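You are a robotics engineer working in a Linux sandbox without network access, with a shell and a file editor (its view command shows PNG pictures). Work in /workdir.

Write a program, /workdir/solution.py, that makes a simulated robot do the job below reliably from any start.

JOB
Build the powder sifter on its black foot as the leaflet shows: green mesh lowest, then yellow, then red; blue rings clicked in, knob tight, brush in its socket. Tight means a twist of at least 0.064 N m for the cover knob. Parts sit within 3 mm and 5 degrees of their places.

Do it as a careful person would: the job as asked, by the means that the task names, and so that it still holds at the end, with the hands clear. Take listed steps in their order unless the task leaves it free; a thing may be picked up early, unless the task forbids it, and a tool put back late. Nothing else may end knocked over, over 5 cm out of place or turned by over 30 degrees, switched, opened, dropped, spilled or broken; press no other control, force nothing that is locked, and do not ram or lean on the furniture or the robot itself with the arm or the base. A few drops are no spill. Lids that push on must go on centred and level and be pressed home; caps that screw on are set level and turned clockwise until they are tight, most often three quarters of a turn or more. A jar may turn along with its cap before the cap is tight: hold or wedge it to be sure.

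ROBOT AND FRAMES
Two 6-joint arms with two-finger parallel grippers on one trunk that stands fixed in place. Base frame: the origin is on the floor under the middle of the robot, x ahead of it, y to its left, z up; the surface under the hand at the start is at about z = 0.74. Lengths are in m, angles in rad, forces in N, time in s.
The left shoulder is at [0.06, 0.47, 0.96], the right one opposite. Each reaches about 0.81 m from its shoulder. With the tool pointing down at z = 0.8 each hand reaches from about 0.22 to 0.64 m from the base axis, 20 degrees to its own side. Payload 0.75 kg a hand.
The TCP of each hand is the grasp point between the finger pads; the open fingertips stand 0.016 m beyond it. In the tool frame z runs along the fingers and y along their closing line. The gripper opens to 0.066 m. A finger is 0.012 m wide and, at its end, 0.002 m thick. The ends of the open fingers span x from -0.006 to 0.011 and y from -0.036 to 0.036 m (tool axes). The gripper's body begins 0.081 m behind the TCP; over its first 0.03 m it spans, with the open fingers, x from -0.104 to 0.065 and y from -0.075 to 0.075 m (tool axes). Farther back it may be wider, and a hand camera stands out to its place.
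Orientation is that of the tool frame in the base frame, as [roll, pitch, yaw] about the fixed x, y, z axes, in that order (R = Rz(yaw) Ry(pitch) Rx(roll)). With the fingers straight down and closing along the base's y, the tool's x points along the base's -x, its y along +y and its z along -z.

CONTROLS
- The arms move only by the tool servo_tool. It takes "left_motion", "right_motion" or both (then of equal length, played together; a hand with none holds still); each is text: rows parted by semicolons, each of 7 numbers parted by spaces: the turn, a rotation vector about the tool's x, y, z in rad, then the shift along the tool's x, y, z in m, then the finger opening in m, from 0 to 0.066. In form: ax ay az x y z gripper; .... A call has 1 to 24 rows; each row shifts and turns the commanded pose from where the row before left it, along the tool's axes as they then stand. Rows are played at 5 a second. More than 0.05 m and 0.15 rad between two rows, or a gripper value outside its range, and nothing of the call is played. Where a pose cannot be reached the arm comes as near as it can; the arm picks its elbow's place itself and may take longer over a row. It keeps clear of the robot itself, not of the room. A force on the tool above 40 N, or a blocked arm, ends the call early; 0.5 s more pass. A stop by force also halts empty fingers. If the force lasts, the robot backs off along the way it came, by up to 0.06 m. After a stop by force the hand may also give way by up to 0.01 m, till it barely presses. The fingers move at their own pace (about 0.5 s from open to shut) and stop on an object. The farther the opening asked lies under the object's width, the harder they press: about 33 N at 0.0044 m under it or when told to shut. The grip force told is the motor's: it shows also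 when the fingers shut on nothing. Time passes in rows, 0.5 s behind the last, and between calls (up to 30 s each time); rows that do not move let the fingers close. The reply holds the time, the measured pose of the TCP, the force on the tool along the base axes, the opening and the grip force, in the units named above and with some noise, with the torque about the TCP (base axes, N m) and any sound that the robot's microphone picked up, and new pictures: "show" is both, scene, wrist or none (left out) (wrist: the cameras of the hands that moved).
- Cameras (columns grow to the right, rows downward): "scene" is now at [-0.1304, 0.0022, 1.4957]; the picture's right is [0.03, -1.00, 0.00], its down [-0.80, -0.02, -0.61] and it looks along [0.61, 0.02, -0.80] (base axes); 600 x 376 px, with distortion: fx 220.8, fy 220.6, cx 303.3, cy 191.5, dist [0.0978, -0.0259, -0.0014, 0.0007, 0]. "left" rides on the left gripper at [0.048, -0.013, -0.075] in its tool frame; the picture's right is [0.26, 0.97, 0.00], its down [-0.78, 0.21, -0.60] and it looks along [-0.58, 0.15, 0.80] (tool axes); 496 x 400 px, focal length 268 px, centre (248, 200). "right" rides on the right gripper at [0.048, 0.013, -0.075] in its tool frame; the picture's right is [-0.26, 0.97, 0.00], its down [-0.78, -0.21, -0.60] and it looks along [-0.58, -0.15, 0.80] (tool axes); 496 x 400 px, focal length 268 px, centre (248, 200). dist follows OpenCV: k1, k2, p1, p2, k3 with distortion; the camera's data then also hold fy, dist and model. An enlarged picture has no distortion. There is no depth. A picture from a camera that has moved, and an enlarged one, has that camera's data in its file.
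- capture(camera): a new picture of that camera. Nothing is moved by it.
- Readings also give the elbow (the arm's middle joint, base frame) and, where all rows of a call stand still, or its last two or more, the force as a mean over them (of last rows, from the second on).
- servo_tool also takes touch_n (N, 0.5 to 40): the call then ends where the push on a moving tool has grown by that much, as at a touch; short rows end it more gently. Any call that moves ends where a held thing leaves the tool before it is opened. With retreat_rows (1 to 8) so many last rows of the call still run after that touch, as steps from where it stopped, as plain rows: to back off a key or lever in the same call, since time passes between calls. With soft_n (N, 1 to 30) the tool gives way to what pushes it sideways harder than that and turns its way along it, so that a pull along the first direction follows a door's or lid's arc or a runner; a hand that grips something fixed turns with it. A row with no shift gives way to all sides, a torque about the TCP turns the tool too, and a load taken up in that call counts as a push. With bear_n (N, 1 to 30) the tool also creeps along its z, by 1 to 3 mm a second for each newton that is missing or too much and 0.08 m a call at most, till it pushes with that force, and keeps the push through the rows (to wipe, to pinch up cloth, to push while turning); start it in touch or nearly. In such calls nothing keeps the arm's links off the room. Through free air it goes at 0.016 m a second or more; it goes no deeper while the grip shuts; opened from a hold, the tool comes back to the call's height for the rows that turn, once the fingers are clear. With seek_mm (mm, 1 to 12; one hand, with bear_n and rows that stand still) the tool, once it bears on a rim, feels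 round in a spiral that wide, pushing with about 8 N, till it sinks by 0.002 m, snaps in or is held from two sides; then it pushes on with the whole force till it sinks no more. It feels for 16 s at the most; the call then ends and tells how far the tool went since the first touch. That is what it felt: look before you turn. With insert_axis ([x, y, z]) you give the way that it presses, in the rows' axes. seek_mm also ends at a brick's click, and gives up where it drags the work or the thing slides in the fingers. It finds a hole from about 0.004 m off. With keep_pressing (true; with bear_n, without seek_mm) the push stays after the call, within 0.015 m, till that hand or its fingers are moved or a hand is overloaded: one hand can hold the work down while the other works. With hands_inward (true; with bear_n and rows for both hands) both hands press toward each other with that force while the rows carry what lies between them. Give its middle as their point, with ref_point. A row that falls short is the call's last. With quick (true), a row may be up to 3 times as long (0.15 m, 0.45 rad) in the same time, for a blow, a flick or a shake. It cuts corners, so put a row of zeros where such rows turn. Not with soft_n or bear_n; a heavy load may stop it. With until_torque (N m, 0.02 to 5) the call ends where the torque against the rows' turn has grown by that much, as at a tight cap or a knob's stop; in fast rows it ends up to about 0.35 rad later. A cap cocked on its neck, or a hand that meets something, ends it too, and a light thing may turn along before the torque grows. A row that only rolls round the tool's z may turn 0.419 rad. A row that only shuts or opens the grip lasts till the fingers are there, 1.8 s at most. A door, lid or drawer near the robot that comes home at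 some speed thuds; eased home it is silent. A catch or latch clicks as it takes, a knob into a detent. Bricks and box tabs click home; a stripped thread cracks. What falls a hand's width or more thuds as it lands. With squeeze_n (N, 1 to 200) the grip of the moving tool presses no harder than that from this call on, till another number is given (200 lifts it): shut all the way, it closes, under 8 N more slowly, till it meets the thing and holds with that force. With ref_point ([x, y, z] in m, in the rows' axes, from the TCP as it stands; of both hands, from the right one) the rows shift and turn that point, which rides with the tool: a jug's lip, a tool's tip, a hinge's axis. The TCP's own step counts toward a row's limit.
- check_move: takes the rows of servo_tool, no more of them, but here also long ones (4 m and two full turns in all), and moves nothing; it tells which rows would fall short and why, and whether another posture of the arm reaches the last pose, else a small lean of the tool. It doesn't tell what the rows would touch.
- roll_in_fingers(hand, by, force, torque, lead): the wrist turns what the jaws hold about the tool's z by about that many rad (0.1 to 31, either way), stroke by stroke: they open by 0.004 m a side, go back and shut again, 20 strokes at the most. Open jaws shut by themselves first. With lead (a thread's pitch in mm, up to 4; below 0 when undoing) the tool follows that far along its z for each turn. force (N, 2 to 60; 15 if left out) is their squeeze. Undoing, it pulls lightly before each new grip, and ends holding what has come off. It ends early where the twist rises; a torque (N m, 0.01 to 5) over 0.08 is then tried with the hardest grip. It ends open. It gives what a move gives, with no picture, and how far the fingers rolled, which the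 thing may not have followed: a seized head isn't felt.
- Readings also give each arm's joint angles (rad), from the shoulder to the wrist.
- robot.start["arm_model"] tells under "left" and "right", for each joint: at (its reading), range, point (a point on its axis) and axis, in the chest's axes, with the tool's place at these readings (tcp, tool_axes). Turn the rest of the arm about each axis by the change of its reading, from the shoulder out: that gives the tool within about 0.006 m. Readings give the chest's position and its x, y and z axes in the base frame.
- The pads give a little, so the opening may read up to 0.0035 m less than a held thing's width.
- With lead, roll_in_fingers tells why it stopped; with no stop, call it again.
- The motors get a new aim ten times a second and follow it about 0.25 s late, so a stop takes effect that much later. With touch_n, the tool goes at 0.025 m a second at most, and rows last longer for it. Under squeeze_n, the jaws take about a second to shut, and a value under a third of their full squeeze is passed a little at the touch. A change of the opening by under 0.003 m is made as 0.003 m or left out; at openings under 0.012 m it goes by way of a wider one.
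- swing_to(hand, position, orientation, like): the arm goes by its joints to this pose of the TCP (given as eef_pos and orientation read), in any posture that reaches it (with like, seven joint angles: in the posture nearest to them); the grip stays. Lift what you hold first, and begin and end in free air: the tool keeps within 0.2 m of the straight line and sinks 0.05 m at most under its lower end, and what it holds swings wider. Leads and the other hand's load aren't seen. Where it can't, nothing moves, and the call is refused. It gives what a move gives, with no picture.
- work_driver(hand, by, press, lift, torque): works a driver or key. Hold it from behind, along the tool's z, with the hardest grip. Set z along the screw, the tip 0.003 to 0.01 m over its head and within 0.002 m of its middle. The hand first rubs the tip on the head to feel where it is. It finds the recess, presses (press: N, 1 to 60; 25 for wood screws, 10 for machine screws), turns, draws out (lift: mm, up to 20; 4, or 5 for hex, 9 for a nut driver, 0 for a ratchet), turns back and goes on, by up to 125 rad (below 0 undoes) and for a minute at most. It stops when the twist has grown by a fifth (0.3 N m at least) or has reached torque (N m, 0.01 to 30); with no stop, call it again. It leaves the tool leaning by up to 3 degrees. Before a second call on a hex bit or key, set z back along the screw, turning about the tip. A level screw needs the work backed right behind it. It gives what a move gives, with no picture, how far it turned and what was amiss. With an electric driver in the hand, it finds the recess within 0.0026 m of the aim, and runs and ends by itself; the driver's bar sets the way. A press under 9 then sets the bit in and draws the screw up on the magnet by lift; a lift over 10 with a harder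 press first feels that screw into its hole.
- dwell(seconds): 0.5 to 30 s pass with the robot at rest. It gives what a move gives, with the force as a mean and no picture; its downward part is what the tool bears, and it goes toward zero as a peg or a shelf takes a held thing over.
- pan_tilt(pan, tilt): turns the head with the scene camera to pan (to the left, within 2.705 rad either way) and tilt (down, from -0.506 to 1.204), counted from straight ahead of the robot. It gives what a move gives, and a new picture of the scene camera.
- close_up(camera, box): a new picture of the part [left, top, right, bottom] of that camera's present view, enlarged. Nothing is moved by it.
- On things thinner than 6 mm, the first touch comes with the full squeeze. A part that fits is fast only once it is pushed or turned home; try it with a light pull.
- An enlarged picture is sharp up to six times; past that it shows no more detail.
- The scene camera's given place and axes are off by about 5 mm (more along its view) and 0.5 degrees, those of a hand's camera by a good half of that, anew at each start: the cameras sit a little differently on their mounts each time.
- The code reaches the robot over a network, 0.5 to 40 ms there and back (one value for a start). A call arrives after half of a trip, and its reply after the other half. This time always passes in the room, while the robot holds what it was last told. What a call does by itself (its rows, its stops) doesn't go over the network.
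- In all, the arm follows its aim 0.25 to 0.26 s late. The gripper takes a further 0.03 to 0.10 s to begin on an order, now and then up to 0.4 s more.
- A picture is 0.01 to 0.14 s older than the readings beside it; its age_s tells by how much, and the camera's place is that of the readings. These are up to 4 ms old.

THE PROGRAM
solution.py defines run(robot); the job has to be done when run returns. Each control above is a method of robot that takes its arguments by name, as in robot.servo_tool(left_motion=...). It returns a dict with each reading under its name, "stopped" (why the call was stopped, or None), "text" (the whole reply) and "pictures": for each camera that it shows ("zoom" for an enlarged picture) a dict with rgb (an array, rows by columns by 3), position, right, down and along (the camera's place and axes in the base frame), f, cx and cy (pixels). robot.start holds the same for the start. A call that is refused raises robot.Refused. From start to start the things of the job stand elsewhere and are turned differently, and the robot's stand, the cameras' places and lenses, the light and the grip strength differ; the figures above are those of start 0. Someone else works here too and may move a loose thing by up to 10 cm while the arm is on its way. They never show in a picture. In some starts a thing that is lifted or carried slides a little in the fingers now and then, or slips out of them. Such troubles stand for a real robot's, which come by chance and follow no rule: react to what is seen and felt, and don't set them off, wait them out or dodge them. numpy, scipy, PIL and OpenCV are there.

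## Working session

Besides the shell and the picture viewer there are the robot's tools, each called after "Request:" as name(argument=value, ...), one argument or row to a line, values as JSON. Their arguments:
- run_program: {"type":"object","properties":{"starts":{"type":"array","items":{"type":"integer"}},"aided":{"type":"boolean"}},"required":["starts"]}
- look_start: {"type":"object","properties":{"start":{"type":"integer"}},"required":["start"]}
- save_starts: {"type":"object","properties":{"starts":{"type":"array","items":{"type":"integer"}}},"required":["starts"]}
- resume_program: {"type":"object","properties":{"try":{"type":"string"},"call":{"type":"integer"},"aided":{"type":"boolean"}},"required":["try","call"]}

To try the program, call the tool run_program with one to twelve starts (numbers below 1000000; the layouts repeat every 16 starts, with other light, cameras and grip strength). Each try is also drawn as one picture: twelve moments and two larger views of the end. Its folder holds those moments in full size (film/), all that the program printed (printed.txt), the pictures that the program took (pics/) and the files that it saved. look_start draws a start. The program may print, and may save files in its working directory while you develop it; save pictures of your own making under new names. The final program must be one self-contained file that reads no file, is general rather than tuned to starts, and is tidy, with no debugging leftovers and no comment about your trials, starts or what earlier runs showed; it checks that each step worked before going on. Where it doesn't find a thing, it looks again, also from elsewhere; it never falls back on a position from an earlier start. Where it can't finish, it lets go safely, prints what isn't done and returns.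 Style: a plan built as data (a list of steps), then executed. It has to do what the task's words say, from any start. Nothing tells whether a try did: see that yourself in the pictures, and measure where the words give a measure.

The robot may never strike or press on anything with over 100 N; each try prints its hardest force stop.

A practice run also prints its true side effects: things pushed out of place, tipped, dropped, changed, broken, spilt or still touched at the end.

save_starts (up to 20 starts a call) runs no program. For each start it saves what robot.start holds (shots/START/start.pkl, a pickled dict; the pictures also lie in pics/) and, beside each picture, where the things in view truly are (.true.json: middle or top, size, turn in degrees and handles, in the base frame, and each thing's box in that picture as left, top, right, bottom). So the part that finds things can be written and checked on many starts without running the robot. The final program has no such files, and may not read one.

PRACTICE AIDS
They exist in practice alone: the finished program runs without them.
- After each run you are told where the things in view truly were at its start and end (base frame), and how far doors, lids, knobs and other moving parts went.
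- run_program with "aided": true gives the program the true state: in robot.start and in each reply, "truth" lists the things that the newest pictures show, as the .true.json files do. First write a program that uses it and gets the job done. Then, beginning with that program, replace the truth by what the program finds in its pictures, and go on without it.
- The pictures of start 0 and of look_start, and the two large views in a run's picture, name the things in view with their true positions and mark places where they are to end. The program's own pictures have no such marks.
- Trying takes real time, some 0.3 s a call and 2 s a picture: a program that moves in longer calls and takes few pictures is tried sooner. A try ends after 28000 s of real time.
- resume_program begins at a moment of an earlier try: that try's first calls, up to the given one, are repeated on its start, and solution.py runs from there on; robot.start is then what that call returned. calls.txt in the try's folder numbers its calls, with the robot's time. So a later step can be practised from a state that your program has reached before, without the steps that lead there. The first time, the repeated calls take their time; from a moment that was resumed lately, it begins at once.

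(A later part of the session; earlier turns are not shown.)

```bash
cd /workdir/dev; cat src/c_vision.py src/d_arm.py
```

```text
# ------------------------------------------------------------------ vision

class View:
    """A picture with its camera, whose x runs right, y down and z along the line of sight."""

    def __init__(self, picture):
        self.rgb = picture['rgb']
        self.size = np.array(self.rgb.shape[1::-1])
        axes = np.column_stack([picture[k] for k in ('right', 'down', 'along')])
        self.pose = Pose(picture['position'], Rotation.from_matrix(axes).as_matrix())
        self.f = np.array([picture['f'], picture.get('fy', picture['f'])])
        self.centre = np.array([picture['cx'], picture['cy']]) - 0.5
        self.dist = np.array(picture.get('dist', np.zeros(5)), float)
        self.blinds = []
        self._tones = None

    @property
    def tones(self):
        """The picture in square-root brightness, which evens out the grain."""
        if self._tones is None:
            self._tones = cv2.GaussianBlur(np.sqrt(self.rgb.astype(np.float32) / 255), (0, 0), 0.7)
        return self._tones

    def project(self, points):
        local = self.pose.into(points)
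        xy = local[..., :2] / np.maximum(local[..., 2:], 1e-3)
        if self.dist.any():
            k1, k2, p1, p2, k3 = self.dist
            x, y = xy[..., 0], xy[..., 1]
            r2 = np.minimum(x * x + y * y, 2.6)
            gain = 1 + r2 * (k1 + r2 * (k2 + r2 * k3))
            xy = np.stack([x * gain + 2 * p1 * x * y + p2 * (r2 + 2 * x * x),
                           y * gain + p1 * (r2 + 2 * y * y) + 2 * p2 * x * y], -1)
        return xy * self.f + self.centre

    def on_level(self, pixel, z):
        """The point at height z that shows at the pixel; for pictures with no distortion."""
        ray = self.pose.R @ np.append((np.asarray(pixel) - self.centre) / self.f, 1.0)
        return self.pose.p + ray * (z - self.pose.p[2]) / ray[2]

    def scale(self, point):
        """Pixels for each metre at the point."""
        return self.f[0] / max(self.pose.into(point)[2], 0.03)

    def holds(self, pixels, margin=2):
        return np.all((pixels >= margin) & (pixels <= self.size - 1 - margin), axis=-1)


def sample(image, pixels):
    """Values of the image at any array of fractional pixels."""
    flat = pixels.reshape(-1, 2).astype(np.float32)
    padded = np.concatenate([flat, np.zeros((-len(flat) % 1024, 2), np.float32)]).reshape(-1, 1024, 2)
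    values = cv2.remap(image, padded, None, cv2.INTER_LINEAR, borderMode=cv2.BORDER_REPLICATE)
    return values.reshape((-1,) + image.shape[2:])[:len(flat)].reshape(pixels.shape[:-1] + image.shape[2:])


def hidden_by(shape, pose, points, eye):
    """Which of the points the shape hides from the eye."""
    start = pose.into(points)
    ray = unit(pose.into(eye) - start)
    rise = np.where(abs(ray[:, 2]) < 1e-6, 1e-6, ray[:, 2])
    a = (ray[:, :2] ** 2).sum(1) + 1e-12
    b = (ray[:, :2] * start[:, :2]).sum(1)
    c = (start[:, :2] ** 2).sum(1)
    hidden = np.zeros(len(points), bool)
    for inner, outer, low, high in shape.tubes + np.array([0.25, -0.25, 0.15, -0.15]) * MM:
        ends = np.sort([(low - start[:, 2]) / rise, (high - start[:, 2]) / rise], axis=0)
        first, last = np.maximum(ends[0], 0.6 * MM), ends[1]
        nearest, at_first, at_last = (a * t * t + 2 * b * t + c
                                      for t in (np.clip(-b / a, first, np.maximum(first, last)), first, last))
        hidden |= (last > first) & (nearest < outer ** 2) & (np.maximum(at_first, at_last) > inner ** 2)
    return hidden


def outline(shape, pose, view, hiders=(), anywhere=False):
    """Points on the edges that the view shows of the shape: places, directions, edge numbers."""
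    spacing = max(5.0 / view.scale(pose.p), 0.35 * MM)
    points, ways, numbers = [], [], []
    for number, (r, z) in enumerate(shape.rims):
        angle = np.linspace(0, 2 * np.pi, int(np.clip(2 * np.pi * r / spacing, 16, 130)), endpoint=False)
        cos, sin = np.cos(angle), np.sin(angle)
        points.append(np.column_stack([r * cos, r * sin, z + 0 * cos]))
        ways.append(np.column_stack([-sin, cos, 0 * cos]))
        numbers.append(np.full(len(angle), number))
    eye = pose.into(view.pose.p)
    for number, (r, low, high) in enumerate(shape.walls, len(shape.rims)):
        if norm(eye[:2]) > 1.1 * r:
            z = np.linspace(low, high, int(np.clip((high - low) / spacing, 2, 24)) + 2)[1:-1]
            for side in (-1, 1):
                points.append(r * heading(azimuth_of(eye) + side * np.arccos(r / norm(eye[:2]))) + z[:, None] * UP)
                ways.append(np.tile(UP, (len(z), 1)))
                numbers.append(np.full(len(z), number))
    for start, end in shape.lines:
        points.append(np.linspace(start, end, int(np.clip(norm(end - start) / spacing, 4, 30)) + 2)[1:-1])
        ways.append(np.tile(unit(end - start), (len(points[-1]), 1)))
        numbers.append(np.full(len(points[-1]), -1))  #DBG
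    points, ways, numbers = pose.out(np.vstack(points)), np.vstack(ways) @ pose.R.T, np.concatenate(numbers)
    pixels = view.project(points)
    seen = (view.holds(pixels, 3) | anywhere) & (view.pose.into(points)[:, 2] > 0.015)
    for body, place in [(shape, pose), *hiders]:
        seen &= ~hidden_by(body, place, points, view.pose.p)
    for blind in () if anywhere else view.blinds:
        edges = np.roll(blind, -1, axis=0) - blind
        offsets = pixels[:, None] - blind
        sides = edges[:, 0] * offsets[..., 1] - edges[:, 1] * offsets[..., 0]
        seen &= ~((sides > 0).all(1) | (sides < 0).all(1))
    return points[seen], ways[seen], numbers[seen]


class EdgeSearch:
    """The edges found across a shape's outline, and how a change of pose would shift that outline.

    A change is five numbers: a shift, and turns about the base's x and y through the shape's middle.
    """
    KEPT = 6

    def __init__(self, shape, pose, view, hiders, spread):
        points, ways, self.numbers = outline(shape, pose, view, hiders)
        if len(points) < 15:
            raise Setback('the %s is out of sight' % shape.name)
        self.middle = pose.raised(shape.middle).p
        self.pixels = view.project(points)
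        along = unit(view.project(points + 1e-5 * ways) - self.pixels)
        self.across = np.column_stack([along[:, 1], -along[:, 0]])
        pull = np.column_stack([((view.project(points + 1e-5 * e) - self.pixels) * self.across).sum(1) / 1e-5
                                for e in np.eye(3)])
        self.slopes = np.hstack([pull, np.cross(points - self.middle, pull)[:, :2]])
        self.reach = float(np.clip(2.2 * np.percentile(np.linalg.norm(self.slopes * spread, axis=1), 75), 4, 70))
        steps = np.arange(-np.ceil(self.reach) - 1, np.ceil(self.reach) + 1.1, 0.5)
        lines = self.pixels[:, None] + steps[:, None] * self.across[:, None]
        strips = np.stack([sample(view.tones, lines + t * along[:, None]) for t in (-2.4, -0.8, 0.8, 2.4)])
        rises = strips[:, :, 2:] - strips[:, :, :-2]
        mean = rises.mean(0)
        power = np.linalg.norm(mean, axis=-1)
        clutter = np.linalg.norm(rises - mean, axis=-1).mean(0)
        peak = (power[:, 1:-1] > power[:, :-2]) & (power[:, 1:-1] >= power[:, 2:]) & view.holds(lines[:, 2:-2])
        floor = max(2.0 * np.percentile(power, 40), 0.003)
        clean = np.maximum(power - 0.7 * clutter - 0.4 * floor, 0)[:, 1:-1]
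        strength = np.where(peak, clean / (clean + 1.5 * floor), 0)
        best = np.argsort(-strength, axis=1)[:, :self.KEPT]
        before, at, after = (np.take_along_axis(power, best + k, 1) for k in range(3))
        self.found = steps[best + 2] + 0.25 * np.clip((before - after) / np.minimum(before - 2 * at + after, -1e-9), -1, 1)
        self.strength = np.take_along_axis(strength, best, 1)

    def agreement(self, changes, blur):
        """For each change and point, the support by the best edge and the pixels that are missing to it."""
        gaps = self.found - (changes @ self.slopes.T)[..., None]
        support = self.strength * np.exp(-0.5 * (gaps / blur) ** 2)
        best = support.argmax(-1)[..., None]
        return np.take_along_axis(support, best, -1)[..., 0], np.take_along_axis(gaps, best, -1)[..., 0]

    def screen(self, changes, blur):
        """The summed support of very many changes, by table."""
        steps = np.arange(-self.reach - 2, self.reach + 2)
        table = (self.strength[..., None] * np.exp(-0.5 * ((self.found[..., None] - steps) / blur) ** 2)).max(1)
        every = slice(None, None, max(1, len(table) // 220))
        index = np.clip(np.rint(changes @ self.slopes[every].T - steps[0]), 0, len(steps) - 1).astype(int)
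        return table[every][np.arange(index.shape[1]), index].sum(1)

    def settle(self, changes, blurs, wanted, spread):
        """Draws each change to the edges near it, and weakly to the wanted change."""
        for blur in blurs:
            weights, gaps = self.agreement(changes, blur)
            weights = weights / (2.0 * blur) ** 2
            normal = (weights[:, None, :] * self.slopes.T) @ self.slopes + np.diag(spread ** -2.0)
            pulls = (weights * gaps) @ self.slopes + (wanted - changes) / spread ** 2
            changes = changes + np.linalg.solve(normal, pulls[..., None])[..., 0]
        return changes, normal


def likely_places(shape, guess, view, reach, count):
    """Poses shifted across the line of sight, by up to reach, at which the outline best meets edges."""
    points, ways, _ = outline(shape, guess, view, anywhere=True)
    middle = guess.raised(shape.middle).p
    shrink = min(1.0, 1 / (view.scale(middle) * max(0.6 * MM, shape.radius / 45)))
    small = cv2.GaussianBlur(cv2.resize(view.tones, None, fx=shrink, fy=shrink, interpolation=cv2.INTER_AREA), (0, 0), 0.7)
    gx, gy = cv2.Sobel(small, cv2.CV_32F, 1, 0, ksize=1), cv2.Sobel(small, cv2.CV_32F, 0, 1, ksize=1)
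    xx, xy, yy = (gx * gx).sum(-1), (gx * gy).sum(-1), (gy * gy).sum(-1)
    norming = xx + yy + 9 * max(np.median(xx + yy), 1e-5)
    span = int(np.ceil(reach * view.scale(middle) * shrink))
    pixels = (view.project(points) + 0.5) * shrink - 0.5
    along = unit(view.project(points + 1e-5 * ways) - view.project(points))
    pad = span + 1
    first, second = (np.pad(cv2.GaussianBlur(field / norming, (0, 0), 0.8), 2 * pad) for field in (yy - xx, -2 * xy))
    votes = np.zeros((2 * span + 1,) * 2, np.float32)
    for (u, v), (a, b) in zip(np.rint(pixels).astype(int), along):
        if -pad < u < small.shape[1] + pad - 1 and -pad < v < small.shape[0] + pad - 1:
            window = np.s_[v + 2 * pad - span:v + 2 * pad + span + 1, u + 2 * pad - span:u + 2 * pad + span + 1]
            votes += (a * a - b * b) * first[window] + 2 * a * b * second[window]
    tops = np.argwhere(votes == cv2.dilate(votes, np.ones((9, 9), np.uint8)))
    tops = tops[np.argsort(-votes[tuple(tops.T)])[:count]]
    sight = unit(middle - view.pose.p)
    places = []
    for v, u in (tops - span) / shrink:
        shift = view.pose.R @ np.array([u, v, 0]) / view.scale(middle)
        places.append(guess.shifted(shift - sight * (shift @ sight)))
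    return places


class Fit:
    """A fitted pose with the share of its outline that edges bear out and its likely error."""

    def __init__(self, pose, score, count, error):
        self.pose, self.score, self.count, self.error = pose, score, count, error


def fit(shape, guess, view, shift, tilt, hiders=()):
    """Finds the shape near the guess, which may be off by about that shift and tilt."""
    spread = np.concatenate([np.broadcast_to(shift, 3), [tilt, tilt]]).astype(float)
    random = np.random.default_rng(0)
    first = guess.raised(shape.middle).p
    pose, tolerance = guess, spread
    for round_number in range(4):
        search = EdgeSearch(shape, pose, view, hiders, tolerance)
        wanted = np.concatenate([first - search.middle, swing_between(pose.axis, guess.axis)[:2]])
        changes, coarse = np.zeros((1, 5)), 1.0
        if round_number < 2:
            coarse = max(search.reach / 14, 1.2)
            changes = random.normal(size=(9000, 5)) * tolerance * random.uniform(0.4, 1.15, (9000, 1))
            changes = changes[np.argsort(-search.screen(changes, coarse))[:48]]
            changes[-1] = 0
        changes, normals = search.settle(changes, np.geomspace(coarse * 1.2, 0.6, 10), wanted, spread)
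        support = search.agreement(changes, 0.8)[0]
        best = np.argmax(support.sum(1) - 0.6 * (((changes - wanted) / spread) ** 2).sum(1))
        pose = pose.turned(np.append(changes[best, 3:], 0), search.middle).shifted(changes[best, :3])
        tolerance = np.minimum(spread, np.array([2 * MM] * 3 + [2 * DEG] * 2)) * (1.0 if round_number == 0 else 0.15)
    error = np.sqrt(np.diag(np.linalg.inv(normals[best])))
    result = Fit(pose, float(support[best].mean()), support.shape[1], error)
    result.search = search  #DBG
    record_fit(shape, guess, view, shift, tilt, hiders, result)  #DBG
    return result


def find(shape, guess, view, reach, tilt, hiders=()):
    """As fit, for a guess that may be far off."""
    middle = guess.raised(shape.middle).p
    sight = abs(unit(middle - view.pose.p))
    near = min(0.25 * shape.radius, 4 * MM)
    fits = []
    for place in likely_places(shape, guess, view, reach, 3):
        try:
            fits.append(fit(shape, place, view, near + sight * min(0.4 * reach, 5 * MM), tilt, hiders))
        except Setback:
            continue
    if not fits:
        raise Setback('the %s is out of sight' % shape.name)
    return max(fits, key=lambda found: found.score * np.sqrt(found.count))


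# -------------------------------------------------------------------- arms

class Kinematics:
    """An arm with a waist, a shoulder, an elbow and a wrist of three crossing axes."""
    FLANGE = np.array([[0.0, 0, 1], [0, 1, 0], [-1, 0, 0]])

    def __init__(self, model, chest):
        at, points = np.array(model['at']), np.array(model['point']) + chest
        self.shoulder, elbow, wrist = points[[1, 3, 5]]
        self.upper, self.fore = norm(elbow - self.shoulder), norm(wrist - elbow)
        self.tool = norm(np.array(model['tcp']) + chest - wrist)
        self.sense = np.sign(model['axis'][0][2])
        forward = heading(self.sense * at[0])
        self.crank = np.arctan2((elbow - self.shoulder) @ forward, (elbow - self.shoulder)[2]) - at[1]
        self.limits = np.delete(np.array(model['range']), 2, axis=0)

    def forward(self, q):
        waist = about(2, self.sense * q[0])
        fore = waist @ about(1, q[1] + q[2] - np.pi / 2)
        R = fore @ about(0, self.sense * q[3]) @ about(1, q[4]) @ about(0, self.sense * q[5]) @ self.FLANGE
        elbow = self.shoulder + self.upper * (waist @ about(1, q[1] + self.crank))[:, 2]
        return Pose(elbow + self.fore * fore[:, 0] + self.tool * R[:, 2], R)

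    def stretch(self, pose):
        """How much farther the wrist could be from the shoulder."""
        return self.upper + self.fore - norm(pose.p - self.tool * pose.axis - self.shoulder)

    def joints(self, pose, near=None):
        """Joint angles for the pose, with the forearm rolled least or most like near; None if there are none."""
        line = pose.p - self.tool * pose.axis - self.shoulder
        length = norm(line)
        if not 0.1 < length < self.upper + self.fore:
            return None
        drop = np.arctan2(norm(line[:2]), line[2])
        upper = drop - np.arccos((self.upper ** 2 + length ** 2 - self.fore ** 2) / (2 * self.upper * length))
        fore = drop + np.arccos((self.fore ** 2 + length ** 2 - self.upper ** 2) / (2 * self.fore * length))
        m = (about(2, azimuth_of(line)) @ about(1, fore - np.pi / 2)).T @ pose.R @ self.FLANGE.T
        roll, pitch, spin = np.arctan2(m[1, 0], -m[2, 0]), np.arccos(np.clip(m[0, 0], -1, 1)), np.arctan2(m[0, 1], m[0, 2])
        if abs(wrap(roll - (0 if near is None else self.sense * near[3]))) > np.pi / 2:
            roll, pitch, spin = wrap(roll + np.pi), -pitch, wrap(spin + np.pi)
        q = np.array([self.sense * azimuth_of(line), upper - self.crank, fore - upper + self.crank,
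                      self.sense * roll, pitch, self.sense * spin])
        return q if np.all((q > self.limits[:, 0] + 0.03) & (q < self.limits[:, 1] - 0.03)) else None


class Arm:
    """One arm.  It keeps track of its aim, the commanded pose, which the soft joints trail."""
    SLACK = np.array([0.014, 0.022, 0.024, 0.03, 0.03, 0.03])   # joint travel that outruns friction and play

    def __init__(self, rig, side):
        self.rig, self.side = rig, side
        self.model = Kinematics(rig.reading['arm_model'][side], np.array(rig.reading['chest position']))
        self.aim = None
        self.opening = WIDE
        self.mount = self.pose.inverse() * View(rig.reading['pictures'][side]).pose     # of its camera

    def read(self, name):
        return np.array(self.rig.reading['%s_%s' % (self.side, name)])

    @property
    def pose(self):
        return Pose(self.read('eef_pos'), Rotation.from_euler('xyz', self.read('orientation')).as_matrix())

    @property
    def joints(self):
        return np.delete(self.read('joint angles'), 2)

    @property
    def width(self):
        return float(self.read('width'))

    def against_sag(self, pose):
        """The aim at which the arm comes to rest at about this pose."""
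        q = self.model.joints(pose)
        if q is None:
            raise Setback('out of reach')
        return self.model.forward(q - self.sag(q))

    def sag(self, q):
        upper, fore = np.sin(q[1] + self.model.crank), np.sin(q[1] + q[2])
        pose = self.model.forward(q)
        tool = pose.axis @ heading(self.model.sense * q[0])
        return np.array([0, 0.0075 * upper + 0.005 * fore + 0.002 * tool, 0.012 * fore + 0.004 * tool, 0, 0.008 * tool, 0])

    def swing(self, aim, near=None):
        """Goes by the joints to the aim, through free air."""
        q = self.model.joints(aim, near)
        if q is None:
            raise Setback('out of reach')
        stopped = self.rig.call('swing_to', hand=self.side, position=aim.p.tolist(),
                                orientation=Rotation.from_matrix(aim.R).as_euler('xyz').tolist(),
                                like=np.insert(q, 2, 0).tolist())
        self.aim = self.pose if stopped else aim
        record_arm(self, 'swing')  #DBG
        if stopped:
            raise Setback('the %s arm was stopped on its way' % self.side)

    def follow(self, aims, opening=None, **options):
        """Plays one row for each aim; tells whether the call ended early."""
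        openings = np.broadcast_to(self.opening if opening is None else opening, len(aims))
        for first in range(0, len(aims), 24):
            rows = []
            for aim, width in zip(aims[first:first + 24], openings[first:]):
                step = self.aim.inverse() * aim
                rows.append(' '.join('%.6f' % v for v in (*rotvec(step.R), *step.p, width)))
                self.aim, self.opening = aim, float(width)
            stopped = self.rig.call('servo_tool', **{self.side + '_motion': '; '.join(rows)}, **options)
            record_arm(self, 'servo')  #DBG
            if stopped:
                self.aim = self.pose
                return stopped
        return None

    def line(self, start, end, step=0.04):
        count = max(norm(end.p - start.p) / step, norm(rotvec(start.R.T @ end.R)) / 0.13, 1)
        return [start.towards(end, share) for share in np.linspace(0, 1, int(np.ceil(count - 1e-6)) + 1)[1:]]

    def glide(self, *aims, step=0.04, opening=None, **options):
        """Goes in straight lines through the aims."""
        path = []
        for start, end in zip((self.aim,) + aims, aims):
            path += self.line(start, end, step)
        if self.follow(path, opening, **options):
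            raise Setback('the %s arm was stopped on its way' % self.side)

    def come_down_to(self, aim, up=UP, opening=None):
        """Ends at the aim with every joint having last turned as it does in a descent.

        Friction and play then always lie on the same side, so that small changes of the aim
        are followed exactly, and so is a further descent.
        """
        q = self.model.joints(aim, self.joints)
        above = self.model.joints(aim.shifted(0.012 * up), q)
        if q is None or above is None:
            raise Setback('out of reach')
        way = np.where(abs(above - q) > 0.002, np.sign(above - q), [1, -1, 1, 1, 1, 1])
        back = self.model.forward(above + way * np.maximum(self.SLACK - 0.5 * abs(above - q), 0))
        back = back.shifted(up * max(0, 0.012 - (back.p - aim.p) @ up))
        high = self.model.forward(above)
        path = self.line(self.aim, back, 0.03) + [back] + self.line(back, high, 0.03) + self.line(high, aim, 0.006)
        if self.follow(path, opening):
            raise Setback('the %s arm was stopped on its way' % self.side)

    def grip(self, opening, rows=3, **options):
        return self.follow([self.aim] * rows, opening, **options)


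class Rig:
    """The robot: its newest readings, its arms and its cameras."""

    def __init__(self, robot):
        self.robot = robot
        self.reading = dict(robot.start)
        self.arms = {side: Arm(self, side) for side in OTHER}
        self.cameras = dict(robot.start['pictures'])

    def call(self, control, **arguments):
        """Uses a control and returns why it was stopped, if it was."""
        try:
            reply = getattr(self.robot, control)(**arguments)
        except self.robot.Refused as refusal:
            raise Setback('%s was refused: %s' % (control, refusal))
        self.reading.update(reply)
        self.cameras.update(reply['pictures'])
        return reply['stopped']

    def placed(self, camera, view, anchor):
        """Gives a hand camera's view its measured mount, the anchor's correction and the fingers as blinds."""
        arm = self.arms.get(camera)
        if arm:
            tool = anchor * arm.pose
            view.pose = tool * arm.mount
            for side in (-1, 1):
                corners = np.vstack([finger_edges(arm.width - 1.5 * MM, side, back) for back in (-1.5, 40, 72)])
                view.blinds.append(cv2.convexHull(view.project(tool.out(corners)).astype(np.float32))[:, 0])
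        return view

    def look(self, camera, points=None, anchor=Pose(np.zeros(3))):
        """A new picture, enlarged to just hold the points if there are any."""
        whole = self.placed(camera, View(self.cameras[camera]), anchor)
        zoom = 1.0
        if points is not None:
            pixels = np.clip(whole.project(np.asarray(points)), 0, whole.size)
            zoom = min(1 / max((np.ptp(pixels, axis=0) / whole.size).max(), 1e-3), 6.0)
        if zoom < 1.15:
            self.call('capture', camera=camera)
        else:
            half = whole.size / zoom / 2
            middle = np.clip((pixels.min(0) + pixels.max(0)) / 2, half, whole.size - half)
            self.call('close_up', camera=camera, box=np.concatenate([middle - half, middle + half]).round(1).tolist())
        view = self.placed(camera, View(self.cameras[camera if zoom < 1.15 else 'zoom']), anchor)
        record_view(self, camera, view)  #DBG
        return view

    def measure_mount(self, arm):
        """Corrects the place of a hand's camera by where it sees its own fingertips."""
        view = self.look(arm.side, around(arm.pose, 0.045, -0.012, 0.022))
        view.blinds = []
        found = fit(fingertips(arm.width), arm.pose, view, 2.5 * MM, 0.2 * DEG)
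        log('mount', arm.side, arm.pose.into(found.pose.p) * 1e3, found.score)  #DBG
        if found.score > 0.45:
            arm.mount = found.pose.inverse() * view.pose


def around(pose, radius, low=0.0, high=0.0):
    """Points that enclose a cylinder about the pose's axis."""
    return pose.out([radius * heading(a) + z * UP for a in np.arange(12) * np.pi / 6 for z in (low, high)])
```

```bash
cd /workdir/dev; cat src/e_room.py src/g_work.py src/z_main.py
```

```text
# -------------------------------------------------------------------- room

class Thing:
    """A part in the room."""

    def __init__(self, shape, pose, colour=None):
        self.shape, self.pose, self.colour = shape, pose, colour

    @property
    def middle(self):
        return self.pose.raised(self.shape.middle).p

    def cylinders(self):
        """Upright cylinders (x, y, radius, top) that hold it."""
        radius, top = self.shape.bulk.T
        ends = self.pose.out(top[:, None] * UP)
        rows = np.column_stack([ends[:, :2], radius, ends[:, 2] + radius * np.sin(self.pose.tilt)])
        if self.pose.tilt > 30 * DEG:
            rows = np.vstack([rows, [*self.pose.p[:2], radius.max(), self.pose.p[2] + radius.max()]])
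        return rows


class Space:
    """The free space over the board between some things, with the leaflet behind."""

    def __init__(self, things, foot):
        self.cylinders = np.vstack([thing.cylinders() for thing in things])
        self.back = foot.pose.p[0] + 0.16

    def gaps(self, points):
        """How far each point is from the nearest thing."""
        x, y, radius, top = self.cylinders.T
        beside = np.hypot(points[:, :1] - x, points[:, 1:2] - y) - radius
        above = points[:, 2:] - top
        gaps = np.where((beside > 0) & (above > 0), np.hypot(beside, above), np.maximum(beside, above))
        return np.minimum(gaps.min(1), self.back - points[:, 0])

    def clearance(self, pose, body, resting=None):
        """The least room left round a hand's body, allowing for errors that grow with the way from its tip.

        The fingers may come as low as they need next to a resting part that they are to take.
        """
        points = pose.out(body)
        heights = points[:, 2] - BOARD
        if resting is not None:
            local = resting.into(points)
            near = np.hypot(local[:, 0], local[:, 1]) < 0.07
            heights = np.where(near, np.minimum(local[:, 2], points[:, 2] - TABLE) + 0.012, heights)
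        return float((np.minimum(self.gaps(points), heights) - 0.05 * np.linalg.norm(body - TIP, axis=1)).min())


def distance_between(first, second):
    return float(cdist(first, second).min())


def strain(arm, pose, near=None):
    """How ill the pose suits the arm's joints: 0 if well, endless if not at all."""
    q = arm.model.joints(pose, near)
    if q is None:
        return np.inf
    margins = np.array([(arm.model.stretch(pose) - 0.012) / 0.025, (abs(q[4]) - 0.17) / 0.3,
                        (2.8 - abs(q[5])) / 0.4, (2.85 - q[2]) / 0.3])
    return np.inf if margins.min() < 0 else float(3 * (np.maximum(1 - margins, 0) ** 2).sum())


def crowding(clearance, least=0.002, ample=0.02):
    return np.inf if clearance < least else 4 * max((ample - clearance) / (ample - least), 0) ** 2


def viewing_pose(arm, target, azimuth, lean, distance):
    """The tool's pose that shows the target at that distance, midway in front of the fingertips."""
    R = tool_axes(azimuth, lean)
    sight = unit([-np.tan(OFF_AXIS), -arm.mount.p[1] / 0.1, 1])
    return Pose(target - R @ (arm.mount.p + distance * sight), R)


def waiting_pose(hover):
    """Where a hand waits with its part, beside the stack and out of the other's sight line."""
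    pose = hover.shifted(-0.12 * unit(hover.R[:, 2] * [1, 1, 0] + hover.R[:, 0] * [-0.3, -0.3, 0]))
    return pose.shifted(UP * max(0.01, 0.87 - pose.p[2]))


# ---------------------------------------------------------------- planning

AZIMUTHS = np.arange(-100, 101, 10) * DEG       # of the tool's lean, from the line out of the shoulder
LEANS = np.array([0, 12, 22, 30, 36, 41, 46]) * DEG
OFF_AXIS = 18 * DEG                             # of a hand camera's sight line, from the tool's axis
HOVER = 0.035                                   # over first touch, till the part has been seen there


def headings(arm, point):
    return azimuth_of(point - arm.model.shoulder) + AZIMUTHS


def best_pick(arm, thing, lean, side, space):
    """The cost and the grasp of the best way to take the thing."""
    body = hand_points(thing.shape.opening)
    options = [(np.inf, None)]
    for azimuth in headings(arm, thing.middle):
        grasp = grasp_of(thing.shape, azimuth, lean, side)
        tool = thing.pose * grasp
        cost = strain(arm, tool)
        if cost < np.inf:
            cost = max(cost, strain(arm, tool.shifted(0.045 * UP), arm.model.joints(tool)))
        if cost < np.inf:
            options.append((cost + crowding(space.clearance(tool, body, thing.pose)), grasp))
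    return min(options, key=lambda option: option[0])


def best_put(arm, shape, seat, rise, lean, side, space):
    """The cost and the grasp, turned about the part's axis, of the best way to lower it by rise on its seat."""
    body = hand_points(shape.opening)
    options = [(np.inf, None)]
    for azimuth, swerve in zip(headings(arm, seat.p), AZIMUTHS):
        grasp = grasp_of(shape, azimuth, lean, side)
        tool = seat * grasp
        cost = max(strain(arm, tool), strain(arm, tool.shifted(rise * UP)))
        if cost < np.inf:
            options.append((cost + 0.5 * abs(swerve) + crowding(space.clearance(tool, body, seat), 0.006), grasp))
    return min(options, key=lambda option: option[0])


def best_post(eye, target, space, others):
    """The best pose from which a hand can watch the target, given the points that the other hand will take up."""
    body = hand_points(WIDE)
    options = []
    for azimuth, swerve in zip(headings(eye, target), AZIMUTHS):
        for lean, distance in ((37 * DEG, 0.25), (37 * DEG, 0.29), (27 * DEG, 0.27)):
            post = viewing_pose(eye, target, azimuth, lean, distance)
            if eye.model.joints(post) is None or eye.model.stretch(post) < 0.01:
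                continue
            line = np.linspace(post.out(eye.mount.p), target, 12)[:8]
            cost = (crowding(space.clearance(post, body), 0.015, 0.04) + crowding(space.gaps(line).min(), 0.0, 0.03)
                    + crowding(distance_between(post.out(body), others), 0.06, 0.1)
                    + crowding(distance_between(line, others), 0.02, 0.06))
            options.append((cost + 0.7 * abs(swerve) + 20 * distance - 3 * lean, post))
    cost, post = min(options, key=lambda option: option[0], default=(np.inf, None))
    if cost == np.inf:
        raise Setback('there is no place to watch from')
    return post


# -------------------------------------------------------------------- work

class Hold:
    """A thing in a hand."""

    def __init__(self, arm, thing, grasp):
        self.arm, self.thing, self.shape = arm, thing, thing.shape
        self.offset = grasp.inverse()           # the part in the tool's frame
        self.width = arm.width

    @property
    def pose(self):
        return self.arm.pose * self.offset

    @property
    def firm(self):
        return self.arm.width > max(self.width - 3 * MM, 0.3 * MM)

    def body(self):
        return np.vstack([hand_points(self.arm.width),
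                          around(self.offset, self.shape.bulk[:, 0].max(), 0, self.shape.height)])


class Watch:
    """A hand that stands still and looks at the stack; its pictures are tied to the part that it saw there."""

    def __init__(self, rig, eye, base, hiders, anchor):
        self.rig, self.eye, self.anchor = rig, eye, anchor
        shape = base.shape
        for reach, tilt in ((0.035, 4 * DEG), (0.006, 1 * DEG)):
            view = self.look(shape, base.pose, reach)
            found = find(shape, base.pose, view, reach, tilt, hiders)
            level = Pose.standing(found.pose.raised(shape.middle).p, found.pose.axis).raised(-shape.middle)
            self.anchor = base.pose * level.inverse() * self.anchor
        if found.score < 0.3:
            raise Setback('the %s is not seen in its place' % shape.name)

    def look(self, shape, pose, margin):
        points = around(pose, shape.radius + margin, -margin, shape.height + margin)
        return self.rig.look(self.eye.side, points, self.anchor)

    def see(self, shape, guess, reach, tilt, hiders):
        view = self.look(shape, guess, reach + 2 * MM)
        found = find(shape, guess, view, reach, tilt, hiders)
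        if found.score < 0.25:
            raise Setback('the %s is not seen where it should be' % shape.name)
        return found.pose


class Builder:
    """Carries out the steps, and knows what lies about and what has been built."""

    def __init__(self, robot):
        self.rig = Rig(robot)
        self.arms = self.rig.arms
        self.loose, self.built = [], []
        self.hold = None
        self.anchors = {side: Pose(np.zeros(3)) for side in OTHER}      # from a watching hand's readings to the room
        self.biases = {side: np.zeros(3) for side in OTHER}             # of a carrying hand's readings at the stack

    # ------------------------------------------------------------ getting about

    def space(self, without=()):
        return Space([thing for thing in self.built + self.loose if thing not in without], self.built[0])

    def body(self, arm):
        return self.hold.body() if self.hold and self.hold.arm is arm else hand_points(arm.width)

    def park(self, arm):
        side = np.sign(arm.model.shoulder[1])
        self.travel(arm, Pose([0.3, side * 0.44, 1.0], tool_axes(0, 0)), make_room=False)

    def travel(self, arm, goal, make_room=True):
        """Swings to the goal on the lowest way that is clear, after parking the other arm if it is near."""
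        aim = arm.against_sag(goal)
        start, end = arm.joints, arm.model.joints(aim)
        if end is None:
            raise Setback('out of reach')
        body, space = self.body(arm), self.space()

        def poses(route):
            stops = [start] + [arm.model.joints(*stop) for stop in route]
            return [arm.model.forward(q) for a, b in zip(stops, stops[1:])
                    for q in np.linspace(a, b, int(abs(b - a).max() / 0.08) + 3)]

        def over(pose, q, height):
            inward = unit((arm.model.shoulder - pose.p) * [1, 1, 0])
            for pull in np.arange(0, 0.12, 0.02):
                high = pose.shifted(UP * (height - pose.p[2]) + pull * inward)
                if pose.p[2] < height - 0.02 and arm.model.joints(high, q) is not None:
                    return [(high, q)]
            return []

        routes = [[]]
        for height in (0.88, 0.94, 1.0, 1.07):
            first, last = over(arm.pose, start, height), over(aim, end, height)
            routes += [first, last, first + last]
        wanted = min([0.025] + [space.clearance(pose, body) - 0.004 for pose in (arm.pose, aim)])
        best = (-np.inf, None)
        for route in sorted(routes, key=len):
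            route = route + [(aim, end)]
            best = max(best, (min(space.clearance(pose, body) for pose in poses(route)), route), key=lambda b: b[0])
            if best[0] >= wanted:
                break
        log('   travel', arm.side, len(best[1]), 'clear %.0f wanted %.0f' % (best[0] * 1e3, wanted * 1e3))  #DBG
        other = self.arms[OTHER[arm.side]]
        if make_room:
            taken = other.pose.out(self.body(other))
            if min(distance_between(pose.out(body), taken) for pose in poses(best[1])) < 0.06:
                self.park(other)
        for stop in best[1]:
            arm.swing(*stop)

    # ------------------------------------------------------------------ picking

    def choose(self, step, seat):
        """The best part for the step with the arm, lean, side and grasps that take it to the seat."""
        options = []
        below = [thing for thing in self.built if thing.shape is not SOCKET and step.shape is not BRUSH]
        for arm in self.arms.values():
            for lean in LEANS[LEANS >= step.least_lean]:
                for side in (-1, 1) if step.shape.pinch_radius else (0,):
                    cost, put = best_put(arm, step.shape, seat, step.depth + HOVER, lean, side, self.space(below))
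                    cost += 1.5 * lean + (0.8 if side * arm.model.shoulder[1] < 0 else 0)
                    for thing in self.loose if cost < np.inf else ():
                        if thing.shape is step.shape and step.colour in (None, thing.colour):
                            more, pick = best_pick(arm, thing, lean, side, self.space([thing]))
                            options.append((cost + more, thing, arm, pick, put))
        cost, *choice = min(options, key=lambda option: option[0], default=(np.inf,))
        log('choice', cost)  #DBG
        return choice if cost < np.inf else None

    def sight(self, arm, shape, guess, reach, tilt):
        """Where the hand's own camera finds a part, by that hand's readings."""
        radius = shape.radius + reach
        found = find(shape, guess, self.rig.look(arm.side, around(guess, radius, 0, shape.height)), reach, tilt)
        if found.score < 0.33:
            raise Setback('the %s is not where it was' % shape.name)
        return found.pose

    def pick(self, arm, thing, grasp):
        """Looks at the thing, brings the fingers over it, lowers them, grips and lifts."""
        shape = thing.shape
        tool = thing.pose * grasp
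        lean = min(np.arccos(-grasp.R[2, 2]), 25 * DEG)
        azimuth = azimuth_of(np.cross(tool.R[:, 1], UP))
        self.travel(arm, viewing_pose(arm, thing.middle, azimuth, lean, 0.15 + shape.radius + shape.height / 3))
        if arm.opening != shape.opening:
            arm.grip(shape.opening, 2)
        part = self.sight(arm, shape, thing.pose, 0.03, 4 * DEG)
        gap = max(shape.height - shape.pinch_height, 0.008) + 0.012 if shape is not BRUSH else 0.015
        over = arm.against_sag((part * grasp).shifted(gap * part.axis))
        arm.swing(over.shifted(0.018 * part.axis))
        for _ in range(4):
            arm.come_down_to(over, part.axis)
            part = self.sight(arm, shape, part, 0.01, 2 * DEG)
            wanted = (part * grasp).shifted(gap * part.axis)
            miss = wanted.p - arm.pose.p
            log('   miss', miss * 1e3, 'q', arm.joints)  #DBG
            if norm(np.cross(miss, part.axis)) < 1.6 * MM:
                break
            over = arm.aim.turned(rotvec(wanted.R @ arm.pose.R.T), arm.aim.p).shifted(miss)
        for left in (4 * MM, 0):
            down = ((part * grasp).p - arm.pose.p) @ part.axis + left
            arm.glide(arm.aim.shifted(min(down, -0.1 * MM) * part.axis), step=0.006 if left else 0.003)
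        log('   at grasp', part.R.T @ (arm.pose.p - (part * grasp).p) * 1e3, arm.read('wrist_force'))  #DBG
        arm.grip(0.0, 4)
        hold = Hold(arm, thing, grasp)
        log('   width', arm.width)  #DBG
        if abs(arm.width - shape.thickness + MM) > 4 * MM or not hold.firm:
            arm.grip(shape.opening)
            arm.glide(arm.aim.shifted(0.04 * part.axis))
            raise Setback('the %s was missed' % shape.name)
        self.hold = hold
        self.loose.remove(thing)
        arm.glide(arm.aim.shifted(0.045 * UP), step=0.015)

    # ------------------------------------------------------------------ placing

    def line_up(self, watch, step, seat, hiders):
        """Brings the held part level and true just over its first touch; returns its pose."""
        hold, arm = self.hold, self.hold.arm
        goal = seat.raised(step.depth + 4 * MM)
        seen = hold.pose.shifted(-self.biases[arm.side])
        reach, tilt = 0.03, 5 * DEG
        for attempt in range(9):
            seen = watch.see(hold.shape, seen, reach, tilt, hiders)
            miss = goal.p - seen.p
            log('   gap', miss * 1e3, 'tilt', seen.axis[:2] / DEG, 'q', arm.joints)  #DBG
            if attempt and norm(miss[:2]) < step.play * (1 + 0.1 * attempt) and seen.tilt < 1.3 * DEG:
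                self.biases[arm.side] = hold.pose.p - seen.p
                return seen
            if not attempt:
                miss = miss + 6 * MM * UP
            before = hold.pose
            aim = arm.aim.turned(swing_between(seen.axis, UP), (arm.aim * hold.offset).p).shifted(miss)
            arm.come_down_to(aim)
            after = hold.pose
            seen = seen.turned(rotvec(after.R @ before.R.T), seen.p).shifted(after.p - before.p)
            reach, tilt = 0.006, 1.5 * DEG
        raise Setback('the %s would not line up' % hold.shape.name)

    def assemble(self, step):
        """Takes a part, sets it on its seat and checks that it sits there."""
        base = [thing for thing in self.built if thing.shape is step.base][-1]
        seat = base.pose.raised(step.seat)
        choice = self.choose(step, seat)
        if choice is None:
            raise Setback('no way to carry the %s' % step.shape.name)
        thing, arm, pick, put = choice
        eye = self.arms[OTHER[arm.side]]
        log('plan', arm.side, 'lean %.0f' % (np.arccos(-pick.R[2, 2]) / DEG), thing.pose.p)  #DBG
        hover = seat.raised(step.depth + HOVER) * put
        body = hand_points(step.shape.thickness)
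        taken = np.vstack([pose.out(body) for pose in (seat * put, hover, waiting_pose(hover))])
        post = best_post(eye, seat.p + UP * (step.depth + 0.5 * step.shape.middle), self.space(), taken)

        self.pick(arm, thing, pick)
        self.travel(arm, waiting_pose(hover).shifted(self.biases[arm.side]))
        self.travel(eye, post, make_room=False)
        if eye.opening != WIDE:
            eye.grip(WIDE, 2)
        hiders = [(other.shape, other.pose) for other in self.built[-3:]]
        watch = Watch(self.rig, eye, base, [h for h in hiders if h[1] is not base.pose], self.anchors[eye.side])
        self.anchors[eye.side] = watch.anchor
        arm.swing(arm.against_sag(hover.shifted(self.biases[arm.side])))
        seen = self.line_up(watch, step, seat, hiders)
        getattr(self, step.finish)(watch, step, seat, seen, hiders)
        self.hold = None
        arm.glide(arm.aim.shifted(UP * (step.shape.height - step.shape.pinch_height + step.depth + 0.02)), step=0.015)
        self.travel(arm, waiting_pose(hover), make_room=False)
        seen = watch.see(step.shape, seat, 0.008, 3 * DEG, hiders)
        log('SEATED', step.shape.name, (seen.p - seat.p) * 1e3, seen.axis[:2] / DEG)  #DBG
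        self.built.append(Thing(step.shape, seat, thing.colour))

    def lower(self, watch, step, seat, seen, hiders, left=1.5 * MM):
        """Lowers the held part till it is that far from its seat; returns its pose."""
        hold, arm = self.hold, self.hold.arm
        before = hold.pose
        arm.glide(arm.aim.shifted(UP * (seat.p[2] + left - seen.p[2])), step=0.004)
        seen = watch.see(hold.shape, seen.shifted(hold.pose.p - before.p), 0.005, 2 * DEG, hiders)
        log('   lowered', (seen.p - seat.p) * 1e3, seen.axis[:2] / DEG, arm.read('wrist_force'))  #DBG
        return seen

    def set_down(self, watch, step, seat, seen, hiders):
        self.lower(watch, step, seat, seen, hiders)
        self.hold.arm.grip(step.shape.thickness + 12 * MM)


# -------------------------------------------------------------------- plan

class Step:
    """One part to add, with lengths in mm.

    seat is the height of its underside over that of its base, depth the way from first touch down
    to the seat, and play how far off the middle it may be lowered.
    """

    def __init__(self, shape, base, seat, depth, play, finish='set_down', colour=None, least_lean=0):
        self.shape, self.base, self.finish, self.colour = shape, base, finish, colour
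        self.seat, self.depth, self.play = seat * MM, depth * MM, play * MM
        self.least_lean = least_lean * DEG
        self.name = ' '.join(filter(None, (colour, shape.name)))


def sieve(colour, base, seat):
    return [Step(FRAME, base, seat, 7, 0.9),
            Step(MESH, FRAME, 25, 12, 0.7, colour=colour),
            Step(RING, FRAME, 29.7, 7.3, 0.8, 'click_in'),
            Step(SWEEPER, MESH, 4, 18, 0.9)]


PLAN = [Step(PAN, FOOT, 14.4, 8.3, 1.0),
        *sieve('green', PAN, 29), *sieve('yellow', RING, 12.3), *sieve('red', RING, 12.3),
        Step(COVER, RING, 13.3, 6, 0.9),
        Step(KNOB, COVER, 23, 11, 0.7, 'screw_on'),
        Step(BRUSH, SOCKET, 0, 27, 1.0, least_lean=29)]
```

```bash
cd /workdir/dev; cat build.py dbg.py lib.py truthy.py t10.py t2.py
```

```text
"""build.py final | dev [experiment.py] | lib"""
import sys,glob
def text(mode,extra=None):
    s=''.join(open(f).read() for f in sorted(glob.glob('/workdir/dev/src/*.py')))
    if mode=='final':
        return ''.join(l for l in s.splitlines(True) if '#DBG' not in l).rstrip()+'\n'
    s+=open('/workdir/dev/dbg.py').read()
    if extra: s+=open(extra).read()
    if mode=='dev': s+='\nrun = spied(run)\n'
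    return s
if __name__=='__main__':
    open('/workdir/solution.py','w').write(text(*sys.argv[1:]))

import pickle, time
np.set_printoptions(precision=4, suppress=True, linewidth=220)
REC = dict(views=[], fits=[], arm=[], calls=[])
STATE = dict(n=0, t=0, on=False, truth={})
def log(*a):
    if STATE['on']:
        with open('log.txt', 'a') as f:
            print('[%d %.0fs]' % (STATE['n'], STATE['t']), *a, file=f)
def pp(p): return (p.p.copy(), p.R.copy())
def record_view(rig, camera, view):
    if not STATE['on']: return
    view.id = len(REC['views'])
    cv2.imwrite('v%03d.png' % view.id, view.rgb[..., ::-1])
    REC['views'].append(dict(camera=camera, call=STATE['n'], pose=pp(view.pose), f=view.f, centre=view.centre, dist=view.dist, view=view,
        arms={s: (pp(a.pose), a.joints, a.width) for s, a in rig.arms.items()}, truth=rig.reading.get('truth')))
def record_fit(shape, guess, view, shift, tilt, hiders, r):
    if not STATE['on']: return
    REC['fits'].append(dict(shape=shape.name, guess=pp(guess), view=getattr(view, 'id', -1), shift=shift, tilt=tilt, hiders=[(s.name, pp(p)) for s, p in hiders], pose=pp(r.pose), score=r.score))
    log('   fit#%d v%d %s' % (len(REC['fits']) - 1, getattr(view, 'id', -1), shape.name), 'p', np.round(r.pose.p, 4), 'd', np.round((r.pose.p - guess.p) * 1e3, 1), 'ax', np.round(r.pose.axis[:2] / DEG, 1), 'sc %.2f n %d' % (r.score, r.count), 'err %.2f %.2f' % (norm(r.error[:3]) * 1e3, norm(r.error[3:]) / DEG))
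def record_arm(arm, kind):
    if not STATE['on']: return
    REC['arm'].append(dict(side=arm.side, kind=kind, call=STATE['n'], aim=pp(arm.aim), qa=arm.model.joints(arm.aim, arm.joints), q=arm.joints, pose=pp(arm.pose), force=arm.read('wrist_force'), torque=arm.read('ft_torque'), width=arm.width, stopped=arm.rig.reading['stopped']))
class Spy:
    def __init__(s, robot):
        s._r = robot; s.start = robot.start; s.Refused = robot.Refused; STATE['on'] = True
    def __getattr__(s, name):
        def f(**k):
            STATE['n'] += 1
            try: r = getattr(s._r, name)(**k)
            except s.Refused as e:
                log('REFUSED', name, e); raise
            STATE['t'] = r.get('t', STATE['t'])
            extra = [l for l in r['text'].split('\n') if not l.startswith(('t:', 'left_', 'right_', 'chest', 'head pan', 'stops so far')) and 'joints allow' not in l]
            if extra and name not in ('capture', 'close_up'): log('   TEXT', name, extra)
            for o in r.get('truth') or []: pass
            REC['calls'].append((name, k, {a: b for a, b in r.items() if a not in ('pictures', 'text')}))
            return r
        return f
def dump():
    for v in REC['views']:
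        if 'view' in v: v['blinds'] = v.pop('view').blinds
    pickle.dump(REC, open('rec.pkl', 'wb'))
def spied(main):
    def run(robot):
        t = time.time()
        try: main(Spy(robot))
        except Exception:
            import traceback; log(traceback.format_exc()); print(traceback.format_exc()[-600:])
        finally:
            log('real time %.0f' % (time.time() - t)); dump()
    return run
import sys; sys.path.insert(0,'/workdir/dev')
import build as _b
exec(compile(_b.text('lib'),'lib_src','exec'))
def load(run):
    return pickle.load(open(f'/workdir/runs/{run}/rec.pkl','rb'))
def getview(run,rec,i):
    d=rec['views'][i]; v=View.__new__(View); v.rgb=cv2.imread(f'/workdir/runs/{run}/v%03d.png'%i)[...,::-1].copy(); v.size=np.array(v.rgb.shape[1::-1])
    v.pose=Pose(*d['pose']); v.f=d['f']; v.centre=d['centre']; v.dist=d['dist']; v.blinds=d.get('blinds',[]); v._tones=None; v.camera=d['camera']; v.id=i
    return v
def draw(view,items,k=1,hiders=(),label=None,gamma=1.0):
    im=cv2.resize(view.rgb,None,fx=k,fy=k,interpolation=cv2.INTER_CUBIC)
    if gamma!=1: im=(255*(im/255.)**gamma).astype(np.uint8)
    for j,(shape,pose) in enumerate(items):
        for u in view.project(outline(shape,pose,view,hiders)[0]):
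            x,y=int(round((u[0]+.5)*k-.5)),int(round((u[1]+.5)*k-.5))
            im[max(y,0):y+2,max(x,0):x+2]=[(255,0,255),(0,255,255),(255,255,0),(0,255,0)][j%4]
    for b in view.blinds: cv2.polylines(im,[np.int32(np.clip(b,-3000,3000)*k)],True,(255,128,0))
    if getattr(view,'camera','hand')!='scene': im=im[::-1,::-1].copy()
    if label: cv2.putText(im,label,(4,14),0,0.5,(0,255,0),1)
    return im
def sheet(ims,cols=4,name='m'):
    H=max(i.shape[0] for i in ims);W=max(i.shape[1] for i in ims)
    M=np.zeros((H*((len(ims)+cols-1)//cols),W*min(cols,len(ims)),3),np.uint8)
    for k,i in enumerate(ims): M[k//cols*H:k//cols*H+i.shape[0],k%cols*W:k%cols*W+i.shape[1]]=i
    cv2.imwrite(f'/workdir/pics/{name}.png',M[...,::-1])
NAMES = {'pan': PAN, 'frame': FRAME, 'mesh': MESH, 'ring': RING, 'sweeper': SWEEPER, 'cover knob': KNOB, 'sifter cover': COVER, 'brush': BRUSH}
def truth_things(truth):
    out = []
    for o in truth:
        shape = [s for k, s in NAMES.items() if k in o['name']][0]
        p = np.array(o['centre']); axis = UP
        if o['tilt'] > 3: axis = UP * np.cos(o['tilt'] * DEG) + np.array([0, np.sign(p[1]), 0]) * np.sin(o['tilt'] * DEG)
        out.append(Thing(shape, Pose.standing(p - axis * shape.height / 2, axis), o['name'].split()[0] if shape is MESH else None))
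    return out
def truth_start(b, truth):
    b.loose = truth_things(truth)
    X, Y = [t for t in b.loose if t.shape is BRUSH][0].pose.p[:2] - [0, .391]
    foot = Pose([X - .057, Y, BOARD])
    b.built = [Thing(FOOT, foot), Thing(SOCKET, foot.shifted([-.081, 0, .0144]))]
from lib import *
import json
exec(open('truthy.py').read())
class Fake:
    def __init__(s,st): s.start=st
for s in (0,1,5,6,8,9,10,14):
    st=pickle.load(open(f'/workdir/shots/{s}/start.pkl','rb')); T=json.load(open(f'/workdir/shots/{s}/pics/000_scene.true.json')); T=T if isinstance(T,list) else T['things']
    b=Builder(Fake(st)); truth_start(b,T); out=[]; t=time.time()
    for step in PLAN:
        base=[x for x in b.built if x.shape is step.base][-1]; seat=base.pose.raised(step.seat)
        got=[]; log=lambda *a:got.append(a)
        c=b.choose(step,seat)
        if c is None: out.append(step.shape.name[:2]+':--'); th=[x for x in b.loose if x.shape is step.shape and step.colour in (None,x.colour)][0]
        else:
            th,arm,pick,put=c; hover=seat.raised(step.depth+HOVER)*put; body=hand_points(step.shape.thickness)
            taken=np.vstack([p.out(body) for p in (seat*put,hover,waiting_pose(hover))]); eye=b.arms[OTHER[arm.side]]
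            try: post=best_post(eye,seat.p+UP*(step.depth+.5*step.shape.middle),b.space(),taken); e='%.0f'%(azimuth_of(post.R[:,2])/DEG)
            except Setback: e='NOPOST'
            out.append('%s:%s%.0f(%.1f)%s'%(step.shape.name[:2],arm.side[0].upper(),np.arccos(-pick.R[2,2])/DEG,got[0][1],e))
        b.loose.remove(th); b.built.append(Thing(step.shape,seat))
    print(s,' '.join(out),'%.0fs'%(time.time()-t))
from lib import *
run=sys.argv[1]; rec=load(run)
S={s.name:s for s in (PAN,FRAME,RING,MESH,SWEEPER,COVER,KNOB)}
ims=[]
for i in map(int,sys.argv[2].split(',')):
    v=getview(run,rec,i)
    fs=[f for f in rec['fits'] if f['view']==i and f['shape'] in S]
    items=[]
    if fs and len(sys.argv)>3:
        f=max(fs,key=lambda f:f['score']); items=[(S[f['shape']],Pose(*f['pose']))]
    ims.append(draw(v,items,label='v%d'%i))
sheet(ims,3)
```

```bash
cd /workdir/dev; sed -i 's/got=\[\]; log=lambda \*a:got.append(a)/got=[]; lib.log=lambda *a:got.append(a)/; s/^import json/import json, lib/' t10.py; time python t10.py
```

```text
0 pa:R36(1.1)-53 fr:R0(0.2)-53 me:R12(0.3)-83 ri:R0(0.2)-53 sw:R12(0.4)-93 fr:R30(0.9)-63 me:R12(0.3)-83 ri:R12(0.3)-53 sw:R12(0.4)-93 fr:L46(3.7)80 me:R12(0.3)-83 ri:R12(0.3)-53 sw:-- co:-- kn:R22(0.9)-83 br:L41(1.7)96 3s
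1 pa:L36(0.9)64 fr:R30(0.9)-75 me:R30(0.9)-85 ri:R30(1.0)-75 sw:L36(1.3)84 fr:L36(1.1)84 me:R36(0.9)-85 ri:R36(1.1)-65 sw:L41(1.5)74 fr:L41(1.1)74 me:R36(1.0)-85 ri:R36(1.2)-75 sw:R46(1.8)-95 co:L46(1.2)74 kn:R41(1.7)-85 br:L36(1.3)119 2s
5 pa:R46(3.0)-50 fr:R12(0.4)-50 me:R22(0.6)-90 ri:R12(0.4)-50 sw:R22(0.7)-90 fr:R46(1.4)-60 me:R22(0.6)-90 ri:R12(0.6)-70 sw:-- fr:-- me:R22(0.6)-80 ri:R30(1.4)-70 sw:-- co:-- kn:R30(1.2)-70 br:L46(2.1)82 2s
6 pa:L22(0.7)57 fr:R22(0.6)-78 me:R22(0.6)-78 ri:R22(0.7)-78 sw:R22(0.7)-88 fr:L30(0.8)57 me:R30(0.8)-78 ri:R22(0.8)-98 sw:L30(1.0)77 fr:L30(0.9)67 me:R30(0.8)-78 ri:R30(0.9)-58 sw:L36(1.3)77 co:L36(0.9)77 kn:R30(1.4)-88 br:L36(1.4)123 3s
8 pa:L46(1.4)91 fr:R41(1.2)-82 me:R41(1.2)-82 ri:R41(1.4)-82 sw:R41(1.6)-82 fr:L46(1.7)91 me:R46(1.2)-82 ri:R46(1.6)-72 sw:L46(2.2)81 fr:L46(2.6)81 me:R46(1.4)-82 ri:R46(1.7)-82 sw:L46(3.8)81 co:L46(4.0)81 kn:R46(3.4)-72 br:L41(1.3)106 1s
9 pa:L46(1.4)80 fr:R22(0.6)-48 me:R22(0.6)-88 ri:R22(0.7)-48 sw:R22(0.8)-88 fr:L46(1.6)90 me:R30(0.8)-88 ri:R22(0.8)-58 sw:L46(2.2)90 fr:L46(2.6)90 me:R30(0.8)-88 ri:R30(0.9)-68 sw:L46(3.7)90 co:L46(3.9)70 kn:R36(1.5)-78 br:L41(1.4)96 2s
10 pa:L22(0.7)47 fr:L22(0.8)57 me:L30(0.8)87 ri:R41(1.4)-72 sw:L30(1.0)87 fr:L30(0.8)67 me:R46(1.2)-72 ri:R46(1.5)-62 sw:L30(1.0)87 fr:L30(0.9)77 me:R46(1.3)-72 ri:R46(1.7)-72 sw:R46(1.9)-92 co:L41(1.1)87 kn:R46(3.1)-92 br:L36(1.3)112 2s
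14 pa:L22(0.7)47 fr:L22(0.8)57 me:L30(0.8)87 ri:R41(1.4)-72 sw:L30(1.0)87 fr:L30(0.8)67 me:R46(1.2)-72 ri:R46(1.5)-62 sw:L30(1.0)87 fr:L30(0.9)77 me:R46(1.3)-72 ri:R46(2.2)-72 sw:R46(1.9)-92 co:L46(1.2)77 kn:R46(3.1)-92 br:L36(1.3)112 2s
real	0m18.022s
user	0m18.165s
sys	0m0.052s
```

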